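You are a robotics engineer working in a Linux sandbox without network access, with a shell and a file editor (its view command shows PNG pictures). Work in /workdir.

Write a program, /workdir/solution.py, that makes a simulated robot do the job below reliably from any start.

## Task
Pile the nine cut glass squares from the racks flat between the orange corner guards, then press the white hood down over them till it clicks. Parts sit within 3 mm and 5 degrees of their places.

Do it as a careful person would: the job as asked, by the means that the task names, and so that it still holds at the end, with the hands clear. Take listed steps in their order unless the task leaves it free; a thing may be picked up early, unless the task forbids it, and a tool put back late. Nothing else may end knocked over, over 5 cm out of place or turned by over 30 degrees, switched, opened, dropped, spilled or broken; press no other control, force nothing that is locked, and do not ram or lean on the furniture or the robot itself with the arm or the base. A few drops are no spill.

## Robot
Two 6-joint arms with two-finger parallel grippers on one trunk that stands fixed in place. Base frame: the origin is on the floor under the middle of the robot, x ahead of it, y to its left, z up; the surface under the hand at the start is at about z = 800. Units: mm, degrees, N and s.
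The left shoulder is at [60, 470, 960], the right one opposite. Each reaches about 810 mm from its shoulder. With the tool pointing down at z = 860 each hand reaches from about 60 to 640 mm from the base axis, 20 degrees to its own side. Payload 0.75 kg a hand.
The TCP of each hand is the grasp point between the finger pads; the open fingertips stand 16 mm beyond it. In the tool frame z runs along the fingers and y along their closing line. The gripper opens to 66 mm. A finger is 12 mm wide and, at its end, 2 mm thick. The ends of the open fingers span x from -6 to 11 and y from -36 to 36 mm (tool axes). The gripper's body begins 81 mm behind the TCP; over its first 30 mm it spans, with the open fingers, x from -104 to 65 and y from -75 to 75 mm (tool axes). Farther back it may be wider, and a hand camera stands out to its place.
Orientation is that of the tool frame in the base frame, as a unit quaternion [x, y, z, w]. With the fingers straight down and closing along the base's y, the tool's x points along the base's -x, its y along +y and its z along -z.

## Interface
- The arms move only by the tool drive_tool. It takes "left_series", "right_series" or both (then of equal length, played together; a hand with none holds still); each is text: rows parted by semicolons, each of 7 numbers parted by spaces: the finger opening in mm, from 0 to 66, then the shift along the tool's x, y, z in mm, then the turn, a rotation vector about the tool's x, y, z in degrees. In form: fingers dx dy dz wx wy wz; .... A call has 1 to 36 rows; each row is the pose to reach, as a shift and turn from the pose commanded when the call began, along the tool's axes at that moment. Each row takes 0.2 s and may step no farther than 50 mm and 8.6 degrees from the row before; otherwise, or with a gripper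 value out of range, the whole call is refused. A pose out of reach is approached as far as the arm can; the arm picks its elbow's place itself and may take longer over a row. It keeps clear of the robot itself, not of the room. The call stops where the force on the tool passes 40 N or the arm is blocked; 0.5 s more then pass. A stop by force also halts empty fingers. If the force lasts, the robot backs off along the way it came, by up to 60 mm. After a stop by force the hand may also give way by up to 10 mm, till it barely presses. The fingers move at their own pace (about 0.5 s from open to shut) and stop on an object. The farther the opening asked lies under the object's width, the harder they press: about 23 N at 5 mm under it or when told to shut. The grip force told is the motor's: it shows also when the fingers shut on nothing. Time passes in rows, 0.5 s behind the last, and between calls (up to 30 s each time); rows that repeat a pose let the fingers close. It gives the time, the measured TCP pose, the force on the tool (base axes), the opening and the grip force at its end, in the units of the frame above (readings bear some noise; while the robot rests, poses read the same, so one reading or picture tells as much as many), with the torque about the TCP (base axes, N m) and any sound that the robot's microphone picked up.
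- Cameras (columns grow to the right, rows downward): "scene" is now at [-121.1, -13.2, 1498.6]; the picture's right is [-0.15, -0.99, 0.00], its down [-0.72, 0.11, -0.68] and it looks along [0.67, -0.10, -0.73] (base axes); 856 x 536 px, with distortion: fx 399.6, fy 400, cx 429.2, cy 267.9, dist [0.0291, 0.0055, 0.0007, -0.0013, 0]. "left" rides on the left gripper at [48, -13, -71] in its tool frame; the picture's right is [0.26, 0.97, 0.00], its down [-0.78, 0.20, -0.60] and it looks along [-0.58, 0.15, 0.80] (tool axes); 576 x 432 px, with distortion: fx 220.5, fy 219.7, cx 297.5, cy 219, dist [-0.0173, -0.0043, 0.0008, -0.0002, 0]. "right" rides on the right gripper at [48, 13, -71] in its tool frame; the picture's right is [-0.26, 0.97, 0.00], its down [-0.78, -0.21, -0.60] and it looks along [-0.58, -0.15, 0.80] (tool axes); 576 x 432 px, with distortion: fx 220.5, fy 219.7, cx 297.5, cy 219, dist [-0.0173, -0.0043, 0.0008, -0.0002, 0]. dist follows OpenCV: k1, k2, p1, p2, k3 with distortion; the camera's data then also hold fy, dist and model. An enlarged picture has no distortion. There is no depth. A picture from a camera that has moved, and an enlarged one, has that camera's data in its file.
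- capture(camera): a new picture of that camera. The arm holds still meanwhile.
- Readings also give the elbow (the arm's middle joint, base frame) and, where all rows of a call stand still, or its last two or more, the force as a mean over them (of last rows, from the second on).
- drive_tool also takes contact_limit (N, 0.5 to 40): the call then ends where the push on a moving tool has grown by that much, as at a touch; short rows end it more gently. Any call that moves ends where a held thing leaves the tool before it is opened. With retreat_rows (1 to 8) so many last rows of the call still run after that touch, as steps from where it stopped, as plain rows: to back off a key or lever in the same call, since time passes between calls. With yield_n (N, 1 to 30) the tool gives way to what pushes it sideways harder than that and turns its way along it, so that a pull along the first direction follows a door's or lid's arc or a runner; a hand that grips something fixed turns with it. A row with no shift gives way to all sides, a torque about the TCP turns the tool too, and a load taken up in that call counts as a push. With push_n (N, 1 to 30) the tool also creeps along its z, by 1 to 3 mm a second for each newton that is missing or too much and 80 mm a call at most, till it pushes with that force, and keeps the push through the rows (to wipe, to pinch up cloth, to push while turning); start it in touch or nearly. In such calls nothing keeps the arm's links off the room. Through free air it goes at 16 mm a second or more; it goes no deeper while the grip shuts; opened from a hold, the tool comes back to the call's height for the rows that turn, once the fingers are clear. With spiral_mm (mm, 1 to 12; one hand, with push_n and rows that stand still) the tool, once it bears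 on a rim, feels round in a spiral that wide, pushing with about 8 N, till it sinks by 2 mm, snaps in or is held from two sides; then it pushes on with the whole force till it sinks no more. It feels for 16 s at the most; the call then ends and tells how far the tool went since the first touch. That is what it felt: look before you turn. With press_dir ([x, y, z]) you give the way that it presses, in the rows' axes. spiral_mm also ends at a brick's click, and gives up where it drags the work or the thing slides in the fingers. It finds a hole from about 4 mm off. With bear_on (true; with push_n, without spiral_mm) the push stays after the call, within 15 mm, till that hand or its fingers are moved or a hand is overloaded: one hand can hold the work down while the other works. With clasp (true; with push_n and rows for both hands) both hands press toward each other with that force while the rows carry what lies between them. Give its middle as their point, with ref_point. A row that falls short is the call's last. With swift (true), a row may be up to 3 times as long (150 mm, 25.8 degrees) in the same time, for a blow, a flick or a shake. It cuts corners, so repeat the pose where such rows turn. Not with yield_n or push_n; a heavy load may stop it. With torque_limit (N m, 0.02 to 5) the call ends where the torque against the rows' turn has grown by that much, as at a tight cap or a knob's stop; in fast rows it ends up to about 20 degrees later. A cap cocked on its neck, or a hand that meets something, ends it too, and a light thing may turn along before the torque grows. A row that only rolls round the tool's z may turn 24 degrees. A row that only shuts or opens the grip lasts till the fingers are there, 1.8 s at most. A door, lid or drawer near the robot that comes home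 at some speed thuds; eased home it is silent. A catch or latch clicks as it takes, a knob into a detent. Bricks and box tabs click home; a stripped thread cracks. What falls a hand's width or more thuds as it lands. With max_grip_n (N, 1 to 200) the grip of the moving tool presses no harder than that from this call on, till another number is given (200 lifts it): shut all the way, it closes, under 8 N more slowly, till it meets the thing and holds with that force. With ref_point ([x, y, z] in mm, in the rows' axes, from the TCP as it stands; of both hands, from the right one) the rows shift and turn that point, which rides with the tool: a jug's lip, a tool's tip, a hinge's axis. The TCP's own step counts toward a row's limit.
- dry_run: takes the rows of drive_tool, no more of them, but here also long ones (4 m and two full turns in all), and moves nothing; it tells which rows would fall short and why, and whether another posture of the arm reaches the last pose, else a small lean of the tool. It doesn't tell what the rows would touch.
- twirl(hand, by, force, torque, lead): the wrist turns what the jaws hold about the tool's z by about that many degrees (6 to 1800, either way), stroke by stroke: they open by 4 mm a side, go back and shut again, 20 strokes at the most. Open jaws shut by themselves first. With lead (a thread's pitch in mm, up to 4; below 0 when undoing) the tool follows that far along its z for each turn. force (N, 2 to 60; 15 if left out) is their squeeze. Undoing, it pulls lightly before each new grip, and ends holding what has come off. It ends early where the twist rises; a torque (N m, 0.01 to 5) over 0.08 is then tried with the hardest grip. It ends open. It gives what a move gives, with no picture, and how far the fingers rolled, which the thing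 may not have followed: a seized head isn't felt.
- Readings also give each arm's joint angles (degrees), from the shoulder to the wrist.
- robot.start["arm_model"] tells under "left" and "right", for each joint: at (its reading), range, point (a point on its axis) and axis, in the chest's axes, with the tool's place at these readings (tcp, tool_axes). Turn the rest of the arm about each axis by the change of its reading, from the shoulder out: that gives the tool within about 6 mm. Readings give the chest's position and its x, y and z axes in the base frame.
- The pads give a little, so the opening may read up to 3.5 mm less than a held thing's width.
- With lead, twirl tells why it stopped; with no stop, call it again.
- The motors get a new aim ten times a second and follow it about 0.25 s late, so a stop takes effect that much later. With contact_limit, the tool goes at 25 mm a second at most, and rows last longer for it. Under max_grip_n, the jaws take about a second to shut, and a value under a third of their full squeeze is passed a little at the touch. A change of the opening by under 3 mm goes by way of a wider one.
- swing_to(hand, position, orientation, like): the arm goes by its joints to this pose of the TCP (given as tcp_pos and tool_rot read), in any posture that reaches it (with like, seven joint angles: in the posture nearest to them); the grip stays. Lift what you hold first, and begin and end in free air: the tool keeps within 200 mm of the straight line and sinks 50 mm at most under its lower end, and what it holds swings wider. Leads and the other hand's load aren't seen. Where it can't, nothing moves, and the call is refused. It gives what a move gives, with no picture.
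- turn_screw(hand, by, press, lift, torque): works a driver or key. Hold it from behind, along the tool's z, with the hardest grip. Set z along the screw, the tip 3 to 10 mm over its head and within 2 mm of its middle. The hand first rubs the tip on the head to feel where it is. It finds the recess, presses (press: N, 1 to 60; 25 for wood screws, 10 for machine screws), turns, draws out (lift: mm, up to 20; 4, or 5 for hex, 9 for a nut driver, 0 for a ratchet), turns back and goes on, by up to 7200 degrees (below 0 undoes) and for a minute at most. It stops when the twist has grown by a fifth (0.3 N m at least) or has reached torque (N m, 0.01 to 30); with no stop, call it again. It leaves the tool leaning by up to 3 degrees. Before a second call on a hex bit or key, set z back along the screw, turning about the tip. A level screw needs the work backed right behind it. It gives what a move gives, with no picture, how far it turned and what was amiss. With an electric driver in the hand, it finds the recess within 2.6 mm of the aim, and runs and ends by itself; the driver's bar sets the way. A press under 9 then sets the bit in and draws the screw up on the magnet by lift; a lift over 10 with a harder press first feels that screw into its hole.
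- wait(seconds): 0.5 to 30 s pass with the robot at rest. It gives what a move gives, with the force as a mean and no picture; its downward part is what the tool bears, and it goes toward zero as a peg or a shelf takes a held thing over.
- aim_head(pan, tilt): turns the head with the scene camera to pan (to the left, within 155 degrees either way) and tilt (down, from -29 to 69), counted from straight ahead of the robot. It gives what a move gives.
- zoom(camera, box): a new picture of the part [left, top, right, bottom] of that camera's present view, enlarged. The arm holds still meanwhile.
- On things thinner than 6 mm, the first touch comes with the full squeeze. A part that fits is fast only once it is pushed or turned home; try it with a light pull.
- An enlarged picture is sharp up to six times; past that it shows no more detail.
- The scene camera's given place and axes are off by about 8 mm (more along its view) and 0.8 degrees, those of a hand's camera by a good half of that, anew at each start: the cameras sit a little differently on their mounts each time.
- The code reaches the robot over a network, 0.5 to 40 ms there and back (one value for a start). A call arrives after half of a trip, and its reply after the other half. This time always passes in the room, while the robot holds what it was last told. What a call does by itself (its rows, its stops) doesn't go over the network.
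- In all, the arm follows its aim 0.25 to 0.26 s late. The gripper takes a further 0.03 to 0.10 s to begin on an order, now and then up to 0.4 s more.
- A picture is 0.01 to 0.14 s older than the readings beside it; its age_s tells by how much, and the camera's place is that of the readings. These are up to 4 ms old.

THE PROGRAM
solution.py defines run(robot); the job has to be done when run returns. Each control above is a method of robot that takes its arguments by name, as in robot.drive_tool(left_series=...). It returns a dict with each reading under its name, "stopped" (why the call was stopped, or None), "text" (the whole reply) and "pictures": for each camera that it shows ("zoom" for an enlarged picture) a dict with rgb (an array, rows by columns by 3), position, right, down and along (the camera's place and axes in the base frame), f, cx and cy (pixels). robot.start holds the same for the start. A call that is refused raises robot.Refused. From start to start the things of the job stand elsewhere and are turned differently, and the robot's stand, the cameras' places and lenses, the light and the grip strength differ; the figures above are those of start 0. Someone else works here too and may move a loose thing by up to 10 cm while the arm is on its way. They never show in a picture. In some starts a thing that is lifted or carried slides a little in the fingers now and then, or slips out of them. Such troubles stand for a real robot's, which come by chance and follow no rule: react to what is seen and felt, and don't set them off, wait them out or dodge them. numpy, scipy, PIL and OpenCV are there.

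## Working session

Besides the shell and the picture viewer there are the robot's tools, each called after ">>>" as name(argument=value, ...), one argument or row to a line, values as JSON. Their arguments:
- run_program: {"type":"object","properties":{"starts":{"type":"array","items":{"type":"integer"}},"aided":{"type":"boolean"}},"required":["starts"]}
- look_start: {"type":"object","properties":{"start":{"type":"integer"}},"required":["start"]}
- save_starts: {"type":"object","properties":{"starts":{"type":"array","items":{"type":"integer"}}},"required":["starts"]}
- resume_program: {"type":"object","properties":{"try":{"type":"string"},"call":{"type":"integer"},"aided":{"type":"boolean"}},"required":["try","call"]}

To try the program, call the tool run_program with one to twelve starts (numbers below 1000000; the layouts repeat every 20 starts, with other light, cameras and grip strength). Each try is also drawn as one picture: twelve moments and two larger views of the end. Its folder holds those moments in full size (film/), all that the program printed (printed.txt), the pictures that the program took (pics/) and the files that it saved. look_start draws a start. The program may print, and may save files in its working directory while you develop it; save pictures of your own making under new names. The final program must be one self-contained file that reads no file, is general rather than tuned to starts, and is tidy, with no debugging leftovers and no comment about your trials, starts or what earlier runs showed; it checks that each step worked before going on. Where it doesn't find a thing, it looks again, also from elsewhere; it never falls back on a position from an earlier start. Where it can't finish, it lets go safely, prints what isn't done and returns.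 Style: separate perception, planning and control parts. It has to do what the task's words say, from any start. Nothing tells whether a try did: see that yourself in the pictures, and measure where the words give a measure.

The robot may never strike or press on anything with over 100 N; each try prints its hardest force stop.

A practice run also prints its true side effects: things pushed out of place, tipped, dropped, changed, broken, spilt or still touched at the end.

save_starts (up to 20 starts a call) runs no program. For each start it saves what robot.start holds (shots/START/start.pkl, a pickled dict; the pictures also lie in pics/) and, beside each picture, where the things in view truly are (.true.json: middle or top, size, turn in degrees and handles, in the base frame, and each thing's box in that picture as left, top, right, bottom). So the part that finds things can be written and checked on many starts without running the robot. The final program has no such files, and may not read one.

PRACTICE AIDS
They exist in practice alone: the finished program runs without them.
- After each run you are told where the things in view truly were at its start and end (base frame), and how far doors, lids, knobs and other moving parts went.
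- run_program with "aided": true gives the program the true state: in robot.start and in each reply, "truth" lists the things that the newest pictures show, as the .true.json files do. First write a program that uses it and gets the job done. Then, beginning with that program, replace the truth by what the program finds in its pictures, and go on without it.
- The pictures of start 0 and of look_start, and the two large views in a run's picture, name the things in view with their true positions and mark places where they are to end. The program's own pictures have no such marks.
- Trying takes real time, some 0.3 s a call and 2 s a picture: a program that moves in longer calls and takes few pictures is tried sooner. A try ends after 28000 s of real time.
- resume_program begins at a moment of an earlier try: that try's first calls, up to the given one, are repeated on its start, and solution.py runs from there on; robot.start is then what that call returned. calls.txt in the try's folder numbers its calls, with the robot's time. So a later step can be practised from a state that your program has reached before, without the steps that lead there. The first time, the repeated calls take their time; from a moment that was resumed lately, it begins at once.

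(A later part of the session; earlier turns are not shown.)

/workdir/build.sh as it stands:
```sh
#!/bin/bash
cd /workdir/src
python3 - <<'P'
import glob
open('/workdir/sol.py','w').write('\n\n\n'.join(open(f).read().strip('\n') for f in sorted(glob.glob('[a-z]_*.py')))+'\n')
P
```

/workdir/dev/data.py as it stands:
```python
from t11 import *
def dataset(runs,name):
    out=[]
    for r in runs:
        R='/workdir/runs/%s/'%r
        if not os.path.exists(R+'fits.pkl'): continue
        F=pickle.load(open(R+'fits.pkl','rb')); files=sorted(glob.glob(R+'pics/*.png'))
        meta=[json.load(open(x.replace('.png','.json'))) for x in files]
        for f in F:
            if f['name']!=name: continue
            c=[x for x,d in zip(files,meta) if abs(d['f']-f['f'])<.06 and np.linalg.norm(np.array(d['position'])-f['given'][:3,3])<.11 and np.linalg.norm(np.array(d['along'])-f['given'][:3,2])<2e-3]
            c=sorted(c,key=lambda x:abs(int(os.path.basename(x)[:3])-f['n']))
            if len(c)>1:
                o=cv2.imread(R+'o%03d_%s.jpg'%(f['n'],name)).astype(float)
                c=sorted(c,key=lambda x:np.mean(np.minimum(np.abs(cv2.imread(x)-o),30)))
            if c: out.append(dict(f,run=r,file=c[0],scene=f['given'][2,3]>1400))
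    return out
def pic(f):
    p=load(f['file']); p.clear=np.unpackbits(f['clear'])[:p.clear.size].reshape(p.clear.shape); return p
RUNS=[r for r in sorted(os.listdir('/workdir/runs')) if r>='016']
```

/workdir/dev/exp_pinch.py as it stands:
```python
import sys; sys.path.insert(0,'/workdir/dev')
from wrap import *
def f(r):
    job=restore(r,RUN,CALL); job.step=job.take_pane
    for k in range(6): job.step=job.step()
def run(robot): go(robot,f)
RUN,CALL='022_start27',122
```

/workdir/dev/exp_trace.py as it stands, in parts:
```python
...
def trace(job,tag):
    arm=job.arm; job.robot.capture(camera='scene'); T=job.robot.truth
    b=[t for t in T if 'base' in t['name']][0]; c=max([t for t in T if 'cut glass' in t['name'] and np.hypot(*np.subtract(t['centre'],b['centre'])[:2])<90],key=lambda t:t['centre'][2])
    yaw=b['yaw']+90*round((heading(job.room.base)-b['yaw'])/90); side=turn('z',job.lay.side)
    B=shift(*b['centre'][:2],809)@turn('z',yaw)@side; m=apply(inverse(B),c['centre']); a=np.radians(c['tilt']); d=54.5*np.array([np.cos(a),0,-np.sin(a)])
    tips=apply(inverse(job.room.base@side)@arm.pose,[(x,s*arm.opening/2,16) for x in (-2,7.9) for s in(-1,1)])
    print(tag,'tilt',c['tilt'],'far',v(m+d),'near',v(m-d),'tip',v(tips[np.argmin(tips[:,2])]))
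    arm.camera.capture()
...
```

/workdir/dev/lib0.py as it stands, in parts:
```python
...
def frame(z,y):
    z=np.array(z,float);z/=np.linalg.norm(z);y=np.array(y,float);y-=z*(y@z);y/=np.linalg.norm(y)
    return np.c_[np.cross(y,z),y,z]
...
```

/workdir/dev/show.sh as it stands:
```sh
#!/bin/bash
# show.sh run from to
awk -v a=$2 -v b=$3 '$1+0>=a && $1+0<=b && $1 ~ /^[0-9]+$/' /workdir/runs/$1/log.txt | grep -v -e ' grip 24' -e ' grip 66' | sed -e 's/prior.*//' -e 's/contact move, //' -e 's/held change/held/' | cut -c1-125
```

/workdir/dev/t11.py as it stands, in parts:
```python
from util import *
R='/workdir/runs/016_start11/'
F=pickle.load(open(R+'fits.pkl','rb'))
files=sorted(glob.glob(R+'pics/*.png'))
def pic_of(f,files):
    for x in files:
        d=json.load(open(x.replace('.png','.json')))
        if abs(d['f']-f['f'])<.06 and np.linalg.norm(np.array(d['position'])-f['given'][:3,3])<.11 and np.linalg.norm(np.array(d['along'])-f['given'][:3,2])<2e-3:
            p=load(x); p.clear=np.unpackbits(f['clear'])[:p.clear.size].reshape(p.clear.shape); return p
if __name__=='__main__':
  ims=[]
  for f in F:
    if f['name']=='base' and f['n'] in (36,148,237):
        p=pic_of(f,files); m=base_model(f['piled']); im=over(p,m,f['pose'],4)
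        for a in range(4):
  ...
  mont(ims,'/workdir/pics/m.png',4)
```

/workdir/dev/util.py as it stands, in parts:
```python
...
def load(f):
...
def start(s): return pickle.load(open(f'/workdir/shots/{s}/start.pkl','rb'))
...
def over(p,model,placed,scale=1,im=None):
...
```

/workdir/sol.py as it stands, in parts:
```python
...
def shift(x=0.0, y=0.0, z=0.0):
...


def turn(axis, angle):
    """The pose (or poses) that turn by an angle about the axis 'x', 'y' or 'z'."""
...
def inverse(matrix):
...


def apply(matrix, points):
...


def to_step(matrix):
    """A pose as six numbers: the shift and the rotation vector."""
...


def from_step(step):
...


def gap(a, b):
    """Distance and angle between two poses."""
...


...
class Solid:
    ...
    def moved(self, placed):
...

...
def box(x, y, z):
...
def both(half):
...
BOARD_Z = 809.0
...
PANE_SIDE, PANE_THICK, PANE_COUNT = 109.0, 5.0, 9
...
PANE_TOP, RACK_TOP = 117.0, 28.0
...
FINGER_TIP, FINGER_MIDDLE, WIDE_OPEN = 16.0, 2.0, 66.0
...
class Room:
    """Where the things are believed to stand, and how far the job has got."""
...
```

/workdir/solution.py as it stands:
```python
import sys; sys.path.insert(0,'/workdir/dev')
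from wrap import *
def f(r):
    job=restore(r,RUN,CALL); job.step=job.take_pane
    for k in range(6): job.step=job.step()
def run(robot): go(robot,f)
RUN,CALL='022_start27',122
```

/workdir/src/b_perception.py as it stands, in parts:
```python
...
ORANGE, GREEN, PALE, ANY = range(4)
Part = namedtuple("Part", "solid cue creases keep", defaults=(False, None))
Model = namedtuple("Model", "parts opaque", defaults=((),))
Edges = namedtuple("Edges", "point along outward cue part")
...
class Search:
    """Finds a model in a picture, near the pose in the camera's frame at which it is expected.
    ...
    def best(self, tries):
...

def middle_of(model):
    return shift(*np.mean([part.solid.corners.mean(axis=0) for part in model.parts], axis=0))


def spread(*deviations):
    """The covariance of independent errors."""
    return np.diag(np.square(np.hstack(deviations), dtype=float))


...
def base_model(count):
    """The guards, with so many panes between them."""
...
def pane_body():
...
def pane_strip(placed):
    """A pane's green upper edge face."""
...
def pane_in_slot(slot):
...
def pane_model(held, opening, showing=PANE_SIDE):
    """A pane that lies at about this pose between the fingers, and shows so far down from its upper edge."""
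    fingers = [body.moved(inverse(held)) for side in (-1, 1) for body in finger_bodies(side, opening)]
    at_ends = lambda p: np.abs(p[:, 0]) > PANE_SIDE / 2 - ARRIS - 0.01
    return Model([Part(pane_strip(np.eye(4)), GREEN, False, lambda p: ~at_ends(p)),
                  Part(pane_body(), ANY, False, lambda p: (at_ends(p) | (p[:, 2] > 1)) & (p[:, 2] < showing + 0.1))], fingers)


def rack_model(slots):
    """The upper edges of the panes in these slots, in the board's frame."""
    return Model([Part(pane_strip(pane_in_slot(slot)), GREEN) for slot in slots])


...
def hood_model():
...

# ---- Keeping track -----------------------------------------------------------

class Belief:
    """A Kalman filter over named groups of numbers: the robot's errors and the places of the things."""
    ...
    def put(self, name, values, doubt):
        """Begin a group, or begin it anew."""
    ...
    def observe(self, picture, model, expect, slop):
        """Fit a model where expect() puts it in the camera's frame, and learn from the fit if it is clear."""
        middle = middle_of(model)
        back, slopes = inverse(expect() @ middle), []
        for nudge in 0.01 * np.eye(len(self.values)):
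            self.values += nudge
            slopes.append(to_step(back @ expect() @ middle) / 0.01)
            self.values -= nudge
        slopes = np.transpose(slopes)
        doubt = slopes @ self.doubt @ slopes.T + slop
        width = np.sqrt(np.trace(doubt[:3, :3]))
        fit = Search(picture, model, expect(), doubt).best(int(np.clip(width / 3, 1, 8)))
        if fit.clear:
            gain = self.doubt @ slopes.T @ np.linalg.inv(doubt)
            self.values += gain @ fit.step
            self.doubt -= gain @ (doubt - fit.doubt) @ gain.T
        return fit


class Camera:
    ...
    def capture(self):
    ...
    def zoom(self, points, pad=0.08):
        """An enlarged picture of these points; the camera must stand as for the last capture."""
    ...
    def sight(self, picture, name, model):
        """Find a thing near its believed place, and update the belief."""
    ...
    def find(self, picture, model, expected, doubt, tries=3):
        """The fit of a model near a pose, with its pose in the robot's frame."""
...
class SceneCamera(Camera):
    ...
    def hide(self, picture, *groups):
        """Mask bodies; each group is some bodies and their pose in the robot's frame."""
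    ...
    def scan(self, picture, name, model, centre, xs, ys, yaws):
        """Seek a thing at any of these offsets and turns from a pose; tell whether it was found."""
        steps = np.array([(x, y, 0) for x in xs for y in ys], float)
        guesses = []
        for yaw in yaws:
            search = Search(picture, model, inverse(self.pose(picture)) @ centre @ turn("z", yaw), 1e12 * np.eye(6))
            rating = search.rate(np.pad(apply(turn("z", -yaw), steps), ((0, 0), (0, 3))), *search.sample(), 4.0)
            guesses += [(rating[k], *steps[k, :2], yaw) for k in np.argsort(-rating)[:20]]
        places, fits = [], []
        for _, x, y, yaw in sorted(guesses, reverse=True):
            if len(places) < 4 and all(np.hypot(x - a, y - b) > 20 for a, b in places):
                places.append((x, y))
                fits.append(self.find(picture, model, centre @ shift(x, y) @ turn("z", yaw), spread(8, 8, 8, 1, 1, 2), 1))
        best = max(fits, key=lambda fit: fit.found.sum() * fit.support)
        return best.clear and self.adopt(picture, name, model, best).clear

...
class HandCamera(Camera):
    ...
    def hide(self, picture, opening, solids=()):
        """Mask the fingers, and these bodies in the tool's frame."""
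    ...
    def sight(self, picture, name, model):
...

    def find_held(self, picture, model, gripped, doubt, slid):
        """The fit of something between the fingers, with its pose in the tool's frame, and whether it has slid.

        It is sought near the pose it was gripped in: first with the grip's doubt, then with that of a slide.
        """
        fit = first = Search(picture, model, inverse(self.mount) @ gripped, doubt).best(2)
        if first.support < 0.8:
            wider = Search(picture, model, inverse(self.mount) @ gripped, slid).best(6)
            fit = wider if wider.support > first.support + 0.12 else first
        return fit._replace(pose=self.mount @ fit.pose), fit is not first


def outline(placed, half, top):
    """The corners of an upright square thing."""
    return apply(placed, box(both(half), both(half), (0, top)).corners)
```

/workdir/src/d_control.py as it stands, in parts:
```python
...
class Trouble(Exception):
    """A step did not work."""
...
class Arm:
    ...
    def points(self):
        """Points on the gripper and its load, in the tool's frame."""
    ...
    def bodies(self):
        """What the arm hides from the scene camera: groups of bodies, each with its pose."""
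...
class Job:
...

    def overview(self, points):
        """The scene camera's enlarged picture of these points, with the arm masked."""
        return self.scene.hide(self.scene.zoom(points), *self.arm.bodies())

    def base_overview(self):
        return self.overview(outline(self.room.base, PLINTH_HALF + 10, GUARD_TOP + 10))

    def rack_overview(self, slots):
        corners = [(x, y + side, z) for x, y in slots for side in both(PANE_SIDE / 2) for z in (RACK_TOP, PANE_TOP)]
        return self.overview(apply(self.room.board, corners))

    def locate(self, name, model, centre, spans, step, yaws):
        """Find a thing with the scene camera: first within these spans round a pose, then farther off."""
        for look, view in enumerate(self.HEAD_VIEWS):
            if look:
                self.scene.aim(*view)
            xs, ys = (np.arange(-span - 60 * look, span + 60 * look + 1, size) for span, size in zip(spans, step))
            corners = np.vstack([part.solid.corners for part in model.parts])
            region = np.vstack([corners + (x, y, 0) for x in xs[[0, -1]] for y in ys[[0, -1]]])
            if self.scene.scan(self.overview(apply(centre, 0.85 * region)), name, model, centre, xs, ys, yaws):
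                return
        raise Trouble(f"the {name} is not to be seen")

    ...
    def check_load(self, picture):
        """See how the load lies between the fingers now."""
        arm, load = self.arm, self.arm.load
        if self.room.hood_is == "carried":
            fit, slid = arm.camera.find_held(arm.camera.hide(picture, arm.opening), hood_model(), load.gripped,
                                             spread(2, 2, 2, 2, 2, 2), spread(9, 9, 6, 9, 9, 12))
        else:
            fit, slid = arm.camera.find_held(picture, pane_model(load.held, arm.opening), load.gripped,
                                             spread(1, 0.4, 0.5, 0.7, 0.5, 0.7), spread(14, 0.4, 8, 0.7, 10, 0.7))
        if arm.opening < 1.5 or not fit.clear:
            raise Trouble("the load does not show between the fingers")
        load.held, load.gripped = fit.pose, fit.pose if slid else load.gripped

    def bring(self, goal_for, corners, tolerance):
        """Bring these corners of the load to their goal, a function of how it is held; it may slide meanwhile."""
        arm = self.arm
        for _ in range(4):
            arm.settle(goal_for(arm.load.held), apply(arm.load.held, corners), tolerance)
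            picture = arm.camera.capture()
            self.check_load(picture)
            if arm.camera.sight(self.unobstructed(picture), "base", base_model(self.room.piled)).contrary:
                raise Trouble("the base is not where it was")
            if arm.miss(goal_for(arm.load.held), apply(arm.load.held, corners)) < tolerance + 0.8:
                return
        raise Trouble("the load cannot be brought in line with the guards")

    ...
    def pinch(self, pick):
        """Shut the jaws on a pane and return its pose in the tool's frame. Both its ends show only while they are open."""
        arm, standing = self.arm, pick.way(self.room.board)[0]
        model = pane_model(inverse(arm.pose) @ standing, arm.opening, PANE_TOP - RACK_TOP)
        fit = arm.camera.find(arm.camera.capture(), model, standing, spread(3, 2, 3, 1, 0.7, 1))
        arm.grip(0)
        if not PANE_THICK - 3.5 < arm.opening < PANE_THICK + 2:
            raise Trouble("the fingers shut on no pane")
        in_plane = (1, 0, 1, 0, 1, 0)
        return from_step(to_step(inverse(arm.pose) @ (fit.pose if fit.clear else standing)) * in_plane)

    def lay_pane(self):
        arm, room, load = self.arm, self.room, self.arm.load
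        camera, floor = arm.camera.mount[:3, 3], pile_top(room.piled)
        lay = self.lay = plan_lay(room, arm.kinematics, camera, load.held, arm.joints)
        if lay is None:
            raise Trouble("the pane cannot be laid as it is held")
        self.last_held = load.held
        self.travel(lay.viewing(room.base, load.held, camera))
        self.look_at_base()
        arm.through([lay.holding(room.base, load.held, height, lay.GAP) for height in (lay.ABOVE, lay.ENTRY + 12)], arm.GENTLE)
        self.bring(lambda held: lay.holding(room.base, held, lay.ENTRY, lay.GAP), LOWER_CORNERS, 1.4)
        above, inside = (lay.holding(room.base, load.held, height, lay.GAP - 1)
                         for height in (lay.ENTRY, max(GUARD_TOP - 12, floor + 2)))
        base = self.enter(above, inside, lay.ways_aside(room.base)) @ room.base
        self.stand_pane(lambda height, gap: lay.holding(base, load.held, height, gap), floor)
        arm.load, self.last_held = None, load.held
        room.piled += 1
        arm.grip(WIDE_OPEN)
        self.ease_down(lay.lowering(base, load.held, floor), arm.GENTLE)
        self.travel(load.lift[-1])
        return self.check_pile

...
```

View /workdir/pics/m.png

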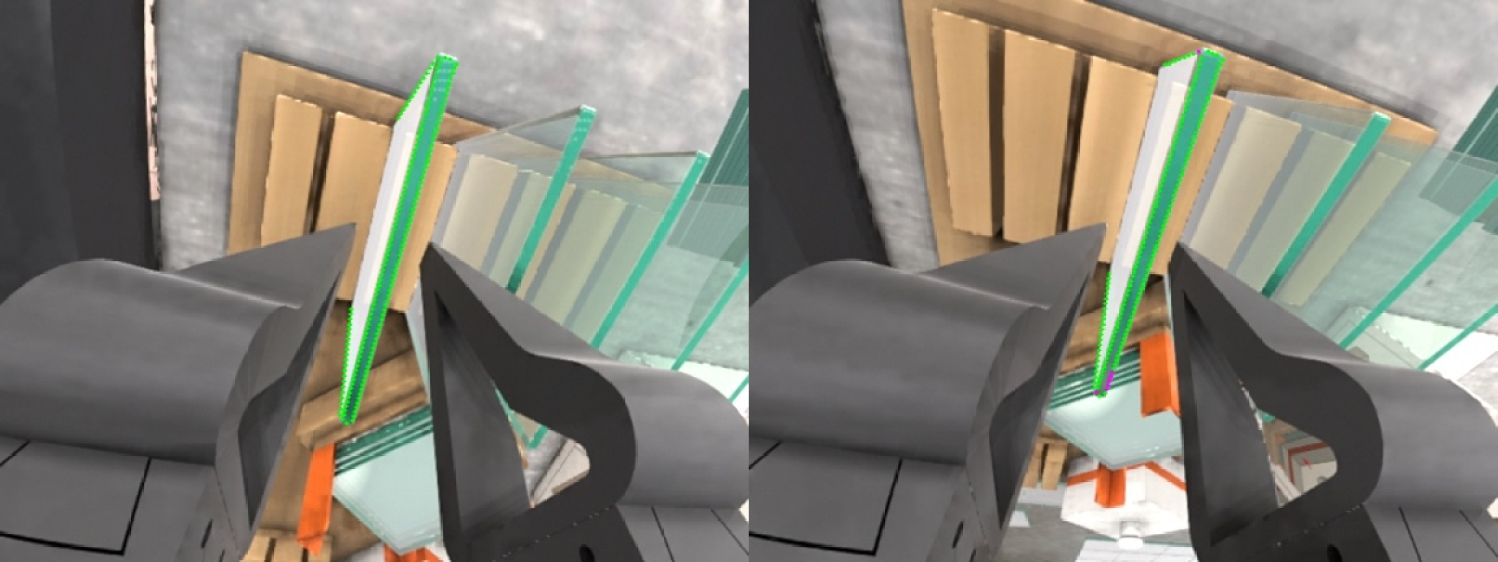

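```bash
cd /workdir && python3 - <<'P'
s=open('src/d_control.py').read()
def between(a,b,new):
    global s
    i=s.index(a); j=s.index(b,i); s=s[:i]+new+s[j:]
between('''        in_plane = (1, 0, 1, 0, 1, 0)''','''    def lay_pane''','''        held = from_step(to_step(inverse(arm.pose) @ (fit.pose if fit.clear else standing)) * (1, 0, 1, 0, 1, 0))
        fit = arm.camera.find_held(arm.camera.capture(), pane_model(held, arm.opening, PANE_TOP - RACK_TOP), held,
                                   spread(0.5, 0.8, 0.2, 1, 0.2, 0.7))
        return fit.pose if fit.clear else held

''')
between('''        arm, load = self.arm, self.arm.load
        if self.room.hood_is == "carried":''','''    def bring(''','''        arm, load = self.arm, self.arm.load
        if self.room.hood_is == "carried":
            picture, model = arm.camera.hide(picture, arm.opening), hood_model()
            doubts = spread(2, 2, 2, 2, 2, 2), spread(9, 9, 6, 9, 9, 12)
        else:
            model = pane_model(load.held, arm.opening)
            doubts = (spread(0.7, 0.25, 0.3, 0.8, 0.3, 0.4), spread(1.5, 0.25, 7, 0.8, 0.7, 0.4),
                      spread(14, 0.25, 8, 0.8, 10, 0.4))
        firm, *slid = (arm.camera.find_held(picture, model, load.gripped, doubt) for doubt in doubts)
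        fit = firm
        for other in slid:
            if other.support > fit.support + 0.1 and gap(other.pose, fit.pose)[0] > 2.5:
                fit = other
        if arm.opening < 1.5 or not fit.clear:
            raise Trouble("the load does not show between the fingers")
        load.held, load.gripped = fit.pose, load.gripped if fit is firm else fit.pose

''')
open('src/d_control.py','w').write(s)
s=open('src/b_perception.py').read()
between('''    def find_held''','''def outline(''','''    def find_held(self, picture, model, expected, doubt):
        """The fit of something between the fingers, with its pose in the tool's frame."""
        fit = Search(picture, model, inverse(self.mount) @ expected, doubt).best(tries_for(doubt))
        return fit._replace(pose=self.mount @ fit.pose)


''')
s=s.replace('''        width = np.sqrt(np.trace(doubt[:3, :3]))
        fit = Search(picture, model, expect(), doubt).best(int(np.clip(width / 3, 1, 8)))
''','''        fit = Search(picture, model, expect(), doubt).best(tries_for(doubt))
''')
s=s.replace('''def spread(*deviations):''','''def tries_for(doubt):
    """The wider the doubt about a place, the more guesses are followed up."""
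    return int(np.clip(np.sqrt(np.trace(doubt[:3, :3])) / 3, 1, 8))


def spread(*deviations):''')
open('src/b_perception.py','w').write(s)
P
./build.sh; sed -i 's/for k in range(6)/for k in range(12)/' dev/exp_pinch.py; cp dev/exp_pinch.py solution.py
```

```text
(no output)
```

>>> resume_program(
  try="022_start27",
  call=122,
  aided=true,
)

```text
start 27: the program ran to its end; ended at 527 s after 113 calls; force stops 0; side effects: none; picture: runs/025_start27/film.png
truly, at the start (base frame, mm): square packing base middle [413.0, 11.0, 858.0], turned -137.0 degrees; cut glass square middle [305.0, 183.0, 871.0], turned -92.0 degrees; cut glass square middle [341.0, 181.0, 871.0], turned -92.0 degrees; cut glass square middle [377.0, 180.0, 871.0], turned -92.0 degrees; cut glass square middle [413.0, 179.0, 871.0], turned -92.0 degrees; cut glass square middle [449.0, 178.0, 871.0], turned -92.0 degrees; cut glass square middle [485.0, 177.0, 871.0], turned -92.0 degrees; cut glass square middle [267.0, -216.0, 871.0], turned -92.0 degrees; cut glass square middle [303.0, -218.0, 871.0], turned -92.0 degrees; cut glass square middle [339.0, -219.0, 871.0], turned -92.0 degrees; white packing hood middle [464.0, -227.0, 855.0], turned 138.0 degrees; packing board middle [389.0, -20.0, 818.0], turned -92.0 degrees; top square of the stack middle [625.0, 265.0, 973.0], turned -89.0 degrees; stacked glass square middle [627.0, 265.0, 968.0], turned -90.0 degrees; stacked glass square middle [624.0, 267.0, 963.0], turned -90.0 degrees; stacked glass square middle [624.0, 266.0, 958.0], turned -90.0 degrees
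truly, at the end (base frame, mm): square packing base middle [414.0, 11.0, 858.0], turned -137.0 degrees; cut glass square middle [415.0, 11.0, 871.0], turned -137.0 degrees; cut glass square middle [413.0, 11.0, 876.0], turned -137.0 degrees; cut glass square middle [415.0, 11.0, 881.0], turned -137.0 degrees; cut glass square middle [415.0, 11.0, 886.0], turned -137.0 degrees; cut glass square middle [415.0, 11.0, 891.0], turned -137.0 degrees; cut glass square middle [485.0, 177.0, 871.0], turned -92.0 degrees; cut glass square middle [414.0, 12.0, 856.0], turned -47.0 degrees; cut glass square middle [414.0, 12.0, 861.0], turned -47.0 degrees; cut glass square middle [415.0, 11.0, 866.0], turned -47.0 degrees; white packing hood middle [465.0, -227.0, 855.0], turned 138.0 degrees; top square of the stack middle [625.0, 265.0, 973.0], turned -89.0 degrees; stacked glass square middle [627.0, 265.0, 968.0], turned -90.0 degrees; stacked glass square middle [624.0, 267.0, 963.0], turned -90.0 degrees; stacked glass square middle [624.0, 266.0, 958.0], turned -90.0 degrees; stacked glass square middle [624.0, 264.0, 953.0], turned -89.0 degrees
```

```bash
cd /workdir && dev/show.sh 025_start27 122 205 | grep -e pane -e TRUE -e PICK | cut -c1-75 | sed 's/base at.*//'
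```

```text
122 PICK 4 left ((-54.0, 200.0), 0, 15, 0) 3.3s
128 pane [0.4 -0.2 -0.4 0.5 -0.0 0.0] sup 0.99/180 z2 0 
130 pane [-0.1 0.1 0.0 0.1 0.0 0.2] sup 0.95/109 z2 0 
133 pane [-0.5 -0.2 0.1 0.5 -0.0 -0.1] sup 1.00/129 z2 2 
133 pane [0.0 -0.0 2.0 0.7 -0.1 -0.0] sup 1.00/124 z2 1 
133 pane [-0.1 -0.0 1.9 0.7 -0.6 -0.0] sup 1.00/123 z2 1 
133 TRUE-believed [1.1 3.2 0.1] 
137 pane [-0.3 -0.2 0.1 0.7 -0.0 -0.1] sup 0.97/131 z2 2 
137 pane [-0.5 -0.0 2.6 0.9 0.1 -0.1] sup 0.98/125 z2 2 
137 pane [-0.6 -0.0 2.4 0.9 0.4 -0.1] sup 0.99/125 z2 1 
137 TRUE-believed [1.5 0.9 -1.4] 
141 pane [-0.2 -0.2 0.1 0.6 -0.0 -0.1] sup 0.97/135 z2 1 
141 pane [-0.5 -0.0 2.4 0.8 0.1 -0.1] sup 0.99/128 z2 1 
141 pane [-0.5 -0.0 2.4 0.8 0.7 -0.1] sup 0.98/132 z2 1 
141 TRUE-believed [1.3 0.8 -1.8] 
149 PICK 5 left ((-18.0, 200.0), 0, 0, 0) 3.0s
156 pane [0.4 0.2 -0.7 0.4 0.0 0.1] sup 0.98/171 z2 0 
158 pane [-0.2 0.1 0.0 0.4 0.0 0.1] sup 1.00/102 z2 0 
161 pane [-0.4 -0.7 0.2 0.2 -0.0 -0.5] sup 0.77/143 z2 9 
161 pane [0.5 -0.1 8.0 0.7 0.4 0.2] sup 1.00/122 z2 3 
161 pane [0.6 -0.0 8.3 0.7 1.0 0.1] sup 1.00/123 z2 2 
161 TRUE-believed [0.7 2.9 0.0] 
165 pane [0.1 -0.0 0.0 0.1 0.1 0.0] sup 0.98/132 z2 0 
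165 pane [-0.1 0.0 0.5 0.1 0.4 0.0] sup 0.98/133 z2 0 
165 pane [-0.1 -0.0 0.7 0.1 1.1 -0.0] sup 0.99/135 z2 0 
165 TRUE-believed [0.9 1.5 -0.4] 
169 pane [0.0 -0.0 0.0 0.3 0.1 0.1] sup 0.98/131 z2 0 
169 pane [-0.1 -0.0 0.3 0.3 0.6 0.1] sup 0.97/133 z2 1 
169 pane [-0.1 -0.0 0.5 0.2 1.3 0.0] sup 0.96/135 z2 0 
169 TRUE-believed [-0.4 2.0 -0.8] 
179 PICK 6 left ((18.0, 200.0), 0, 0, 0) 3.1s
187 pane [0.4 0.2 -0.5 0.4 0.0 0.1] sup 0.96/169 z2 0 
189 pane [-0.6 0.2 0.0 0.3 0.0 0.2] sup 1.00/104 z2 2 
192 pane [-0.2 -0.3 0.1 0.6 -0.1 -0.1] sup 0.99/137 z2 2 
192 pane [-0.0 -0.0 2.3 0.8 -0.2 0.0] sup 0.99/130 z2 1 
192 pane [-0.3 -0.0 2.5 0.8 0.2 -0.0] sup 0.99/130 z2 1 
192 TRUE-believed [0.5 3.6 -0.8] 
197 pane [-0.5 -0.3 0.1 0.7 0.0 -0.1] sup 1.00/140 z2 3 
197 pane [-0.4 -0.1 2.3 0.9 0.1 -0.0] sup 0.99/132 z2 2 
197 pane [-0.4 -0.1 2.3 0.9 0.1 -0.0] sup 0.99/132 z2 1 
197 TRUE-believed [0.9 2.3 -0.9] 
201 pane [-0.5 -0.3 0.1 1.0 0.0 -0.1] sup 1.00/139 z2 4 
201 pane [-0.3 -0.1 2.3 1.2 0.1 -0.0] sup 0.99/132 z2 2 
201 pane [-0.3 -0.1 2.3 1.2 0.2 -0.0] sup 0.99/132 z2 2 
201 TRUE-believed [0.0 1.9 -2.0] 
```

```bash
cd /workdir && python3 - <<'P'
def rep(a,b):
    global s
    assert s.count(a)>=1,a
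    s=s.replace(a,b)
def between(a,b,new):
    global s
    i=s.index(a); j=s.index(b,i); s=s[:i]+new+s[j:]
s=open('src/d_control.py').read()
between('''        arm, load = self.arm, self.arm.load
        if self.room.hood_is == "carried":''','''    def bring(''','''        arm, load = self.arm, self.arm.load
        if self.room.hood_is == "carried":
            fit, slid = arm.camera.follow_load(arm.camera.hide(picture, arm.opening), hood_model(), load.gripped, HOOD_GRIP)
        else:
            fit, slid = arm.camera.follow_load(picture, pane_model(load.held, arm.opening), load.gripped, PANE_GRIP)
        if arm.opening < 1.5 or not fit.clear:
            raise Trouble("the load does not show between the fingers")
        load.held, load.gripped = fit.pose, fit.pose if slid else load.gripped

''')
rep('''            if self.scene.scan(self.overview(apply(centre, 0.85 * region)), name, model, centre, xs, ys, yaws):
''','''            picture = self.overview(apply(centre, 0.85 * region), behind_racks=name != "board")
            if self.scene.scan(picture, name, model, centre, xs, ys, yaws):
''')
between('''    def overview(self''','''    def base_overview''','''    def overview(self, points, behind_racks=True):
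        """The scene camera's enlarged picture of these points. The arm is masked, and so are the racked panes' edges."""
        picture = self.scene.hide(self.scene.zoom(points), *self.arm.bodies())
        return self.scene.hide(picture, (pane_rims(self.room.slots), self.room.board)) if behind_racks else picture

''')
rep("return self.overview(apply(self.room.board, corners))","return self.overview(apply(self.room.board, corners), behind_racks=False)")
open('src/d_control.py','w').write(s)

s=open('src/b_perception.py').read()
rep('''Model = namedtuple("Model", "parts opaque", defaults=((),))''','''Model = namedtuple("Model", "parts opaque pivot", defaults=((), None))''')
rep('''def middle_of(model):
    return shift(*np.mean([part.solid.corners.mean(axis=0) for part in model.parts], axis=0))''','''def middle_of(model):
    """The point about which a model is turned: its pivot if it has one."""
    middles = [part.solid.corners.mean(axis=0) for part in model.parts]
    return shift(*(np.mean(middles, axis=0) if model.pivot is None else model.pivot))''')
between('''    return Model([Part(pane_strip(np.eye(4))''','''def rack_model''','''    in_view = lambda p: (at_ends(p) | (p[:, 2] > 1)) & (p[:, 2] < showing + 0.1)
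    return Model([Part(pane_strip(np.eye(4)), GREEN, False, lambda p: ~at_ends(p)), Part(pane_body(), ANY, False, in_view)],
                 fingers, apply(inverse(held), (FINGER_MIDDLE, 0, FINGER_TIP / 2)))


def pane_rims(slots):
    """The upper edges and the ends of the panes in these slots, in the board's frame."""
    half, thick = PANE_SIDE / 2, both(PANE_THICK / 2)
    rims = [box(both(half), thick, (0, 1))] + [box((x - 0.5, x + 0.5), thick, (0, PANE_TOP - RACK_TOP)) for x in both(half)]
    return [rim.moved(pane_in_slot(slot)) for slot in slots for rim in rims]


''')
rep('''# ---- Keeping track ---''','''# The doubts about a load's pose: in a firm grip, after a slide straight down, and after any slide.
PANE_GRIP = spread(0.7, 0.2, 0.3, 1, 0.3, 0.4), spread(1.5, 0.2, 7, 1, 0.7, 0.4), spread(14, 0.2, 8, 1, 10, 0.4)
HOOD_GRIP = spread(2, 2, 2, 2, 2, 2), spread(4, 4, 7, 2, 2, 4), spread(9, 9, 6, 9, 9, 12)


# ---- Keeping track ---''')
rep('''

def outline(placed''','''
    def follow_load(self, picture, model, gripped, doubts):
        """The fit of a load near the pose it was gripped in, and whether it has slid."""
        firm, *slid = (self.find_held(picture, model, gripped, doubt) for doubt in doubts)
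        fit = firm
        for other, margin in zip(slid, (0.0, 0.1)):
            if other.support >= fit.support + margin and np.greater(gap(other.pose, fit.pose), (3.5, 2.5)).any():
                fit = other
        return fit, fit is not firm


def outline(placed''')
between('''        places, fits = [], []''','''        best = max(fits''','''        taken, fits = [], []
        for _, x, y, yaw in sorted(guesses, reverse=True):
            if len(taken) < 8 and all(np.hypot(x - a, y - b) > 20 or abs(yaw - c) > 3 for a, b, c in taken):
                taken.append((x, y, yaw))
                fits.append(self.find(picture, model, centre @ shift(x, y) @ turn("z", yaw), spread(8, 8, 8, 1, 1, 3), 1))
''')
open('src/b_perception.py','w').write(s)
P
./build.sh; sed -n '/^class HandCamera/,$p' src/b_perception.py | tail -32; cd dev; cat > t25.py <<'P'
from data import *
# offline survey on the first zooms of every run
class R:
    def __init__(s,n): s.start=start(n%20)
for run in [r for r in RUNS if r[:3] in('018','019','021','022')]:
    n=int(run.split('start')[1]); Z=sorted(glob.glob('/workdir/runs/%s/pics/*_zoom.png'%run))[:3]
    if not Z: continue
    B=Belief(); B.put('level',[BOARD_Z],spread(1.5)); S=SceneCamera(R(n),B); room=Room(B); q=np.arange(-45,45,6); row=[]
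    for f,(name,model,c,spans,step,yaws) in zip(Z,[('board',rack_model(room.slots),lambda:shift(430,20,BOARD_Z),(130,200),(4,12),np.arange(-8,9)),('base',base_model(0),lambda:room.board@shift(20),(150,130),(5,5),q),('hood',hood_model(),lambda:room.board@shift(70,-190),(110,130),(5,5),q)]):
        p=load(f); t=time.time()
        if name!='board': S.hide(p,(pane_rims(room.slots),room.board))
        ok=S.scan(p,name,model,c(),*(np.arange(-a,a+1,b) for a,b in zip(spans,step)),yaws)
        if not ok: row.append(name+' FAIL'); continue
        fit=S.sight(p,name,model); row.append('%s %.2f/%d %.0fs'%(name,fit.support,fit.sought.sum(),time.time()-t))
        if name=='hood' and n==39: cv2.imwrite('/workdir/pics/m.png',over(p,model,fit.pose))
    print(run,*row,sep=' | ',flush=True)
P
timeout 570 python3 t25.py
```

```text
    def calibrate(self, picture, opening):
        return self.belief.observe(picture, finger_model(opening), lambda: inverse(self.mount),
                                   spread(0.3, 0.3, 0.4, 0.2, 0.2, 0.2))

    def hide(self, picture, opening, solids=()):
        """Mask the fingers, and these bodies in the tool's frame."""
        fingers = [body for side in (-1, 1) for body in finger_bodies(side, opening)]
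        picture.cover(fingers + list(solids), inverse(self.mount))
        return picture

    def sight(self, picture, name, model):
        self.belief.loosen((self.name, "joints"), spread([0.04] * 6))
        return super().sight(picture, name, model)

    def find_held(self, picture, model, expected, doubt):
        """The fit of something between the fingers, with its pose in the tool's frame."""
        fit = Search(picture, model, inverse(self.mount) @ expected, doubt).best(tries_for(doubt))
        return fit._replace(pose=self.mount @ fit.pose)

    def follow_load(self, picture, model, gripped, doubts):
        """The fit of a load near the pose it was gripped in, and whether it has slid."""
        firm, *slid = (self.find_held(picture, model, gripped, doubt) for doubt in doubts)
        fit = firm
        for other, margin in zip(slid, (0.0, 0.1)):
            if other.support >= fit.support + margin and np.greater(gap(other.pose, fit.pose), (3.5, 2.5)).any():
                fit = other
        return fit, fit is not firm


def outline(placed, half, top):
    """The corners of an upright square thing."""
    return apply(placed, box(both(half), both(half), (0, top)).corners)
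018_start2 | board 0.94/376 12s | base 0.93/198 9s | hood 0.95/426 8s
018_start8 | board 0.95/406 9s | base 0.93/186 7s | hood 0.89/417 8s
019_start18 | board 0.94/372 10s | base 0.89/215 8s | hood 0.76/401 8s
019_start2 | board 0.91/376 10s | base 0.94/194 7s | hood 0.95/426 8s
019_start5 | board 0.82/368 9s | base 0.94/218 8s | hood 0.83/338 8s
019_start9 | board 0.79/359 10s | base 0.95/202 8s | hood 0.89/328 7s
021_start18 | board 0.95/372 10s | base 0.91/215 7s | hood 0.76/398 8s
021_start2 | board 0.91/375 7s | base 0.94/194 4s | hood 0.96/426 4s
021_start9 | board 0.83/360 5s | base 0.94/199 4s | hood 0.90/331 4s
022_start20 | board 0.96/390 5s | base 0.94/195 4s | hood 0.81/383 4s
022_start21 | board 0.96/364 5s | base 0.94/208 4s | hood 0.88/384 4s
022_start23 | board 0.86/401 5s | base 0.89/187 4s | hood 0.97/323 4s
022_start24 | board 0.92/401 4s | base 0.90/189 4s | hood 0.91/370 4s
022_start25 | board 0.88/362 4s | base 0.94/210 4s | hood 0.80/368 4s
022_start27 | board 0.96/390 4s | base 0.91/184 4s | hood 0.87/368 4s
022_start30 | board 0.92/379 4s | base 0.93/214 4s | hood 0.88/381 4s
022_start32 | board 0.87/368 4s | base 0.89/202 4s | hood 0.79/385 4s
022_start33 | board 0.97/396 4s | base 0.90/200 4s | hood 0.89/373 4s
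022_start35 | board 0.94/400 4s | base 0.95/187 4s | hood 0.99/254 4s
022_start36 | board 0.96/397 4s | base 0.92/187 4s | hood 0.92/394 4s
022_start39 | board 0.97/384 4s | base 0.92/193 4s | hood FAIL
```

```bash
cd /workdir && ls && ls dev src runs | head -150 && wc -l src/*.py && cat build.sh
```

```text
__pycache__
build.sh
crop.py
dev
fit0.py
mont.py
pics
runs
shots
sol.py
solution.py
src
start0
tab.py
dev:
__pycache__
brief.py
data.py
exp_pinch.py
exp_slip.py
exp_trace.py
lib0.py
plain.py
refit.py
show.sh
t1.py
t10.py
t11.py
t12.py
t13.py
t14.py
t15.py
t16.py
t17.py
t18.py
t19.py
t2.py
t20.py
t21.py
t22.py
t23.py
t24.py
t25.py
t26.py
t27.py
t3.py
t4.py
t5.py
t6.py
t7.py
t8.py
t9.py
util.py
wrap.py

runs:
002_start1
003_start1
004_start1
005_start1
006_start1
007_start1
008_start4
009_start4
010_start4
011_start1
011_start4
012_start1
012_start4
013_start1
014_start11
015_start11
015_start6
016_start11
017_start14
018_start2
018_start8
019_start18
019_start2
019_start5
019_start9
020_start2
021_start18
021_start2
021_start9
022_start20
022_start21
022_start23
022_start24
022_start25
022_start27
022_start30
022_start32
022_start33
022_start35
022_start36
022_start39
023_start23
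024_start27
025_start27

src:
a_geometry.py
b_perception.py
c_planning.py
d_control.py
  211 src/a_geometry.py
  530 src/b_perception.py
  290 src/c_planning.py
  600 src/d_control.py
 1631 total
#!/bin/bash
cd /workdir/src
python3 - <<'P'
import glob
open('/workdir/sol.py','w').write('\n\n\n'.join(open(f).read().strip('\n') for f in sorted(glob.glob('[a-z]_*.py')))+'\n')
P
```

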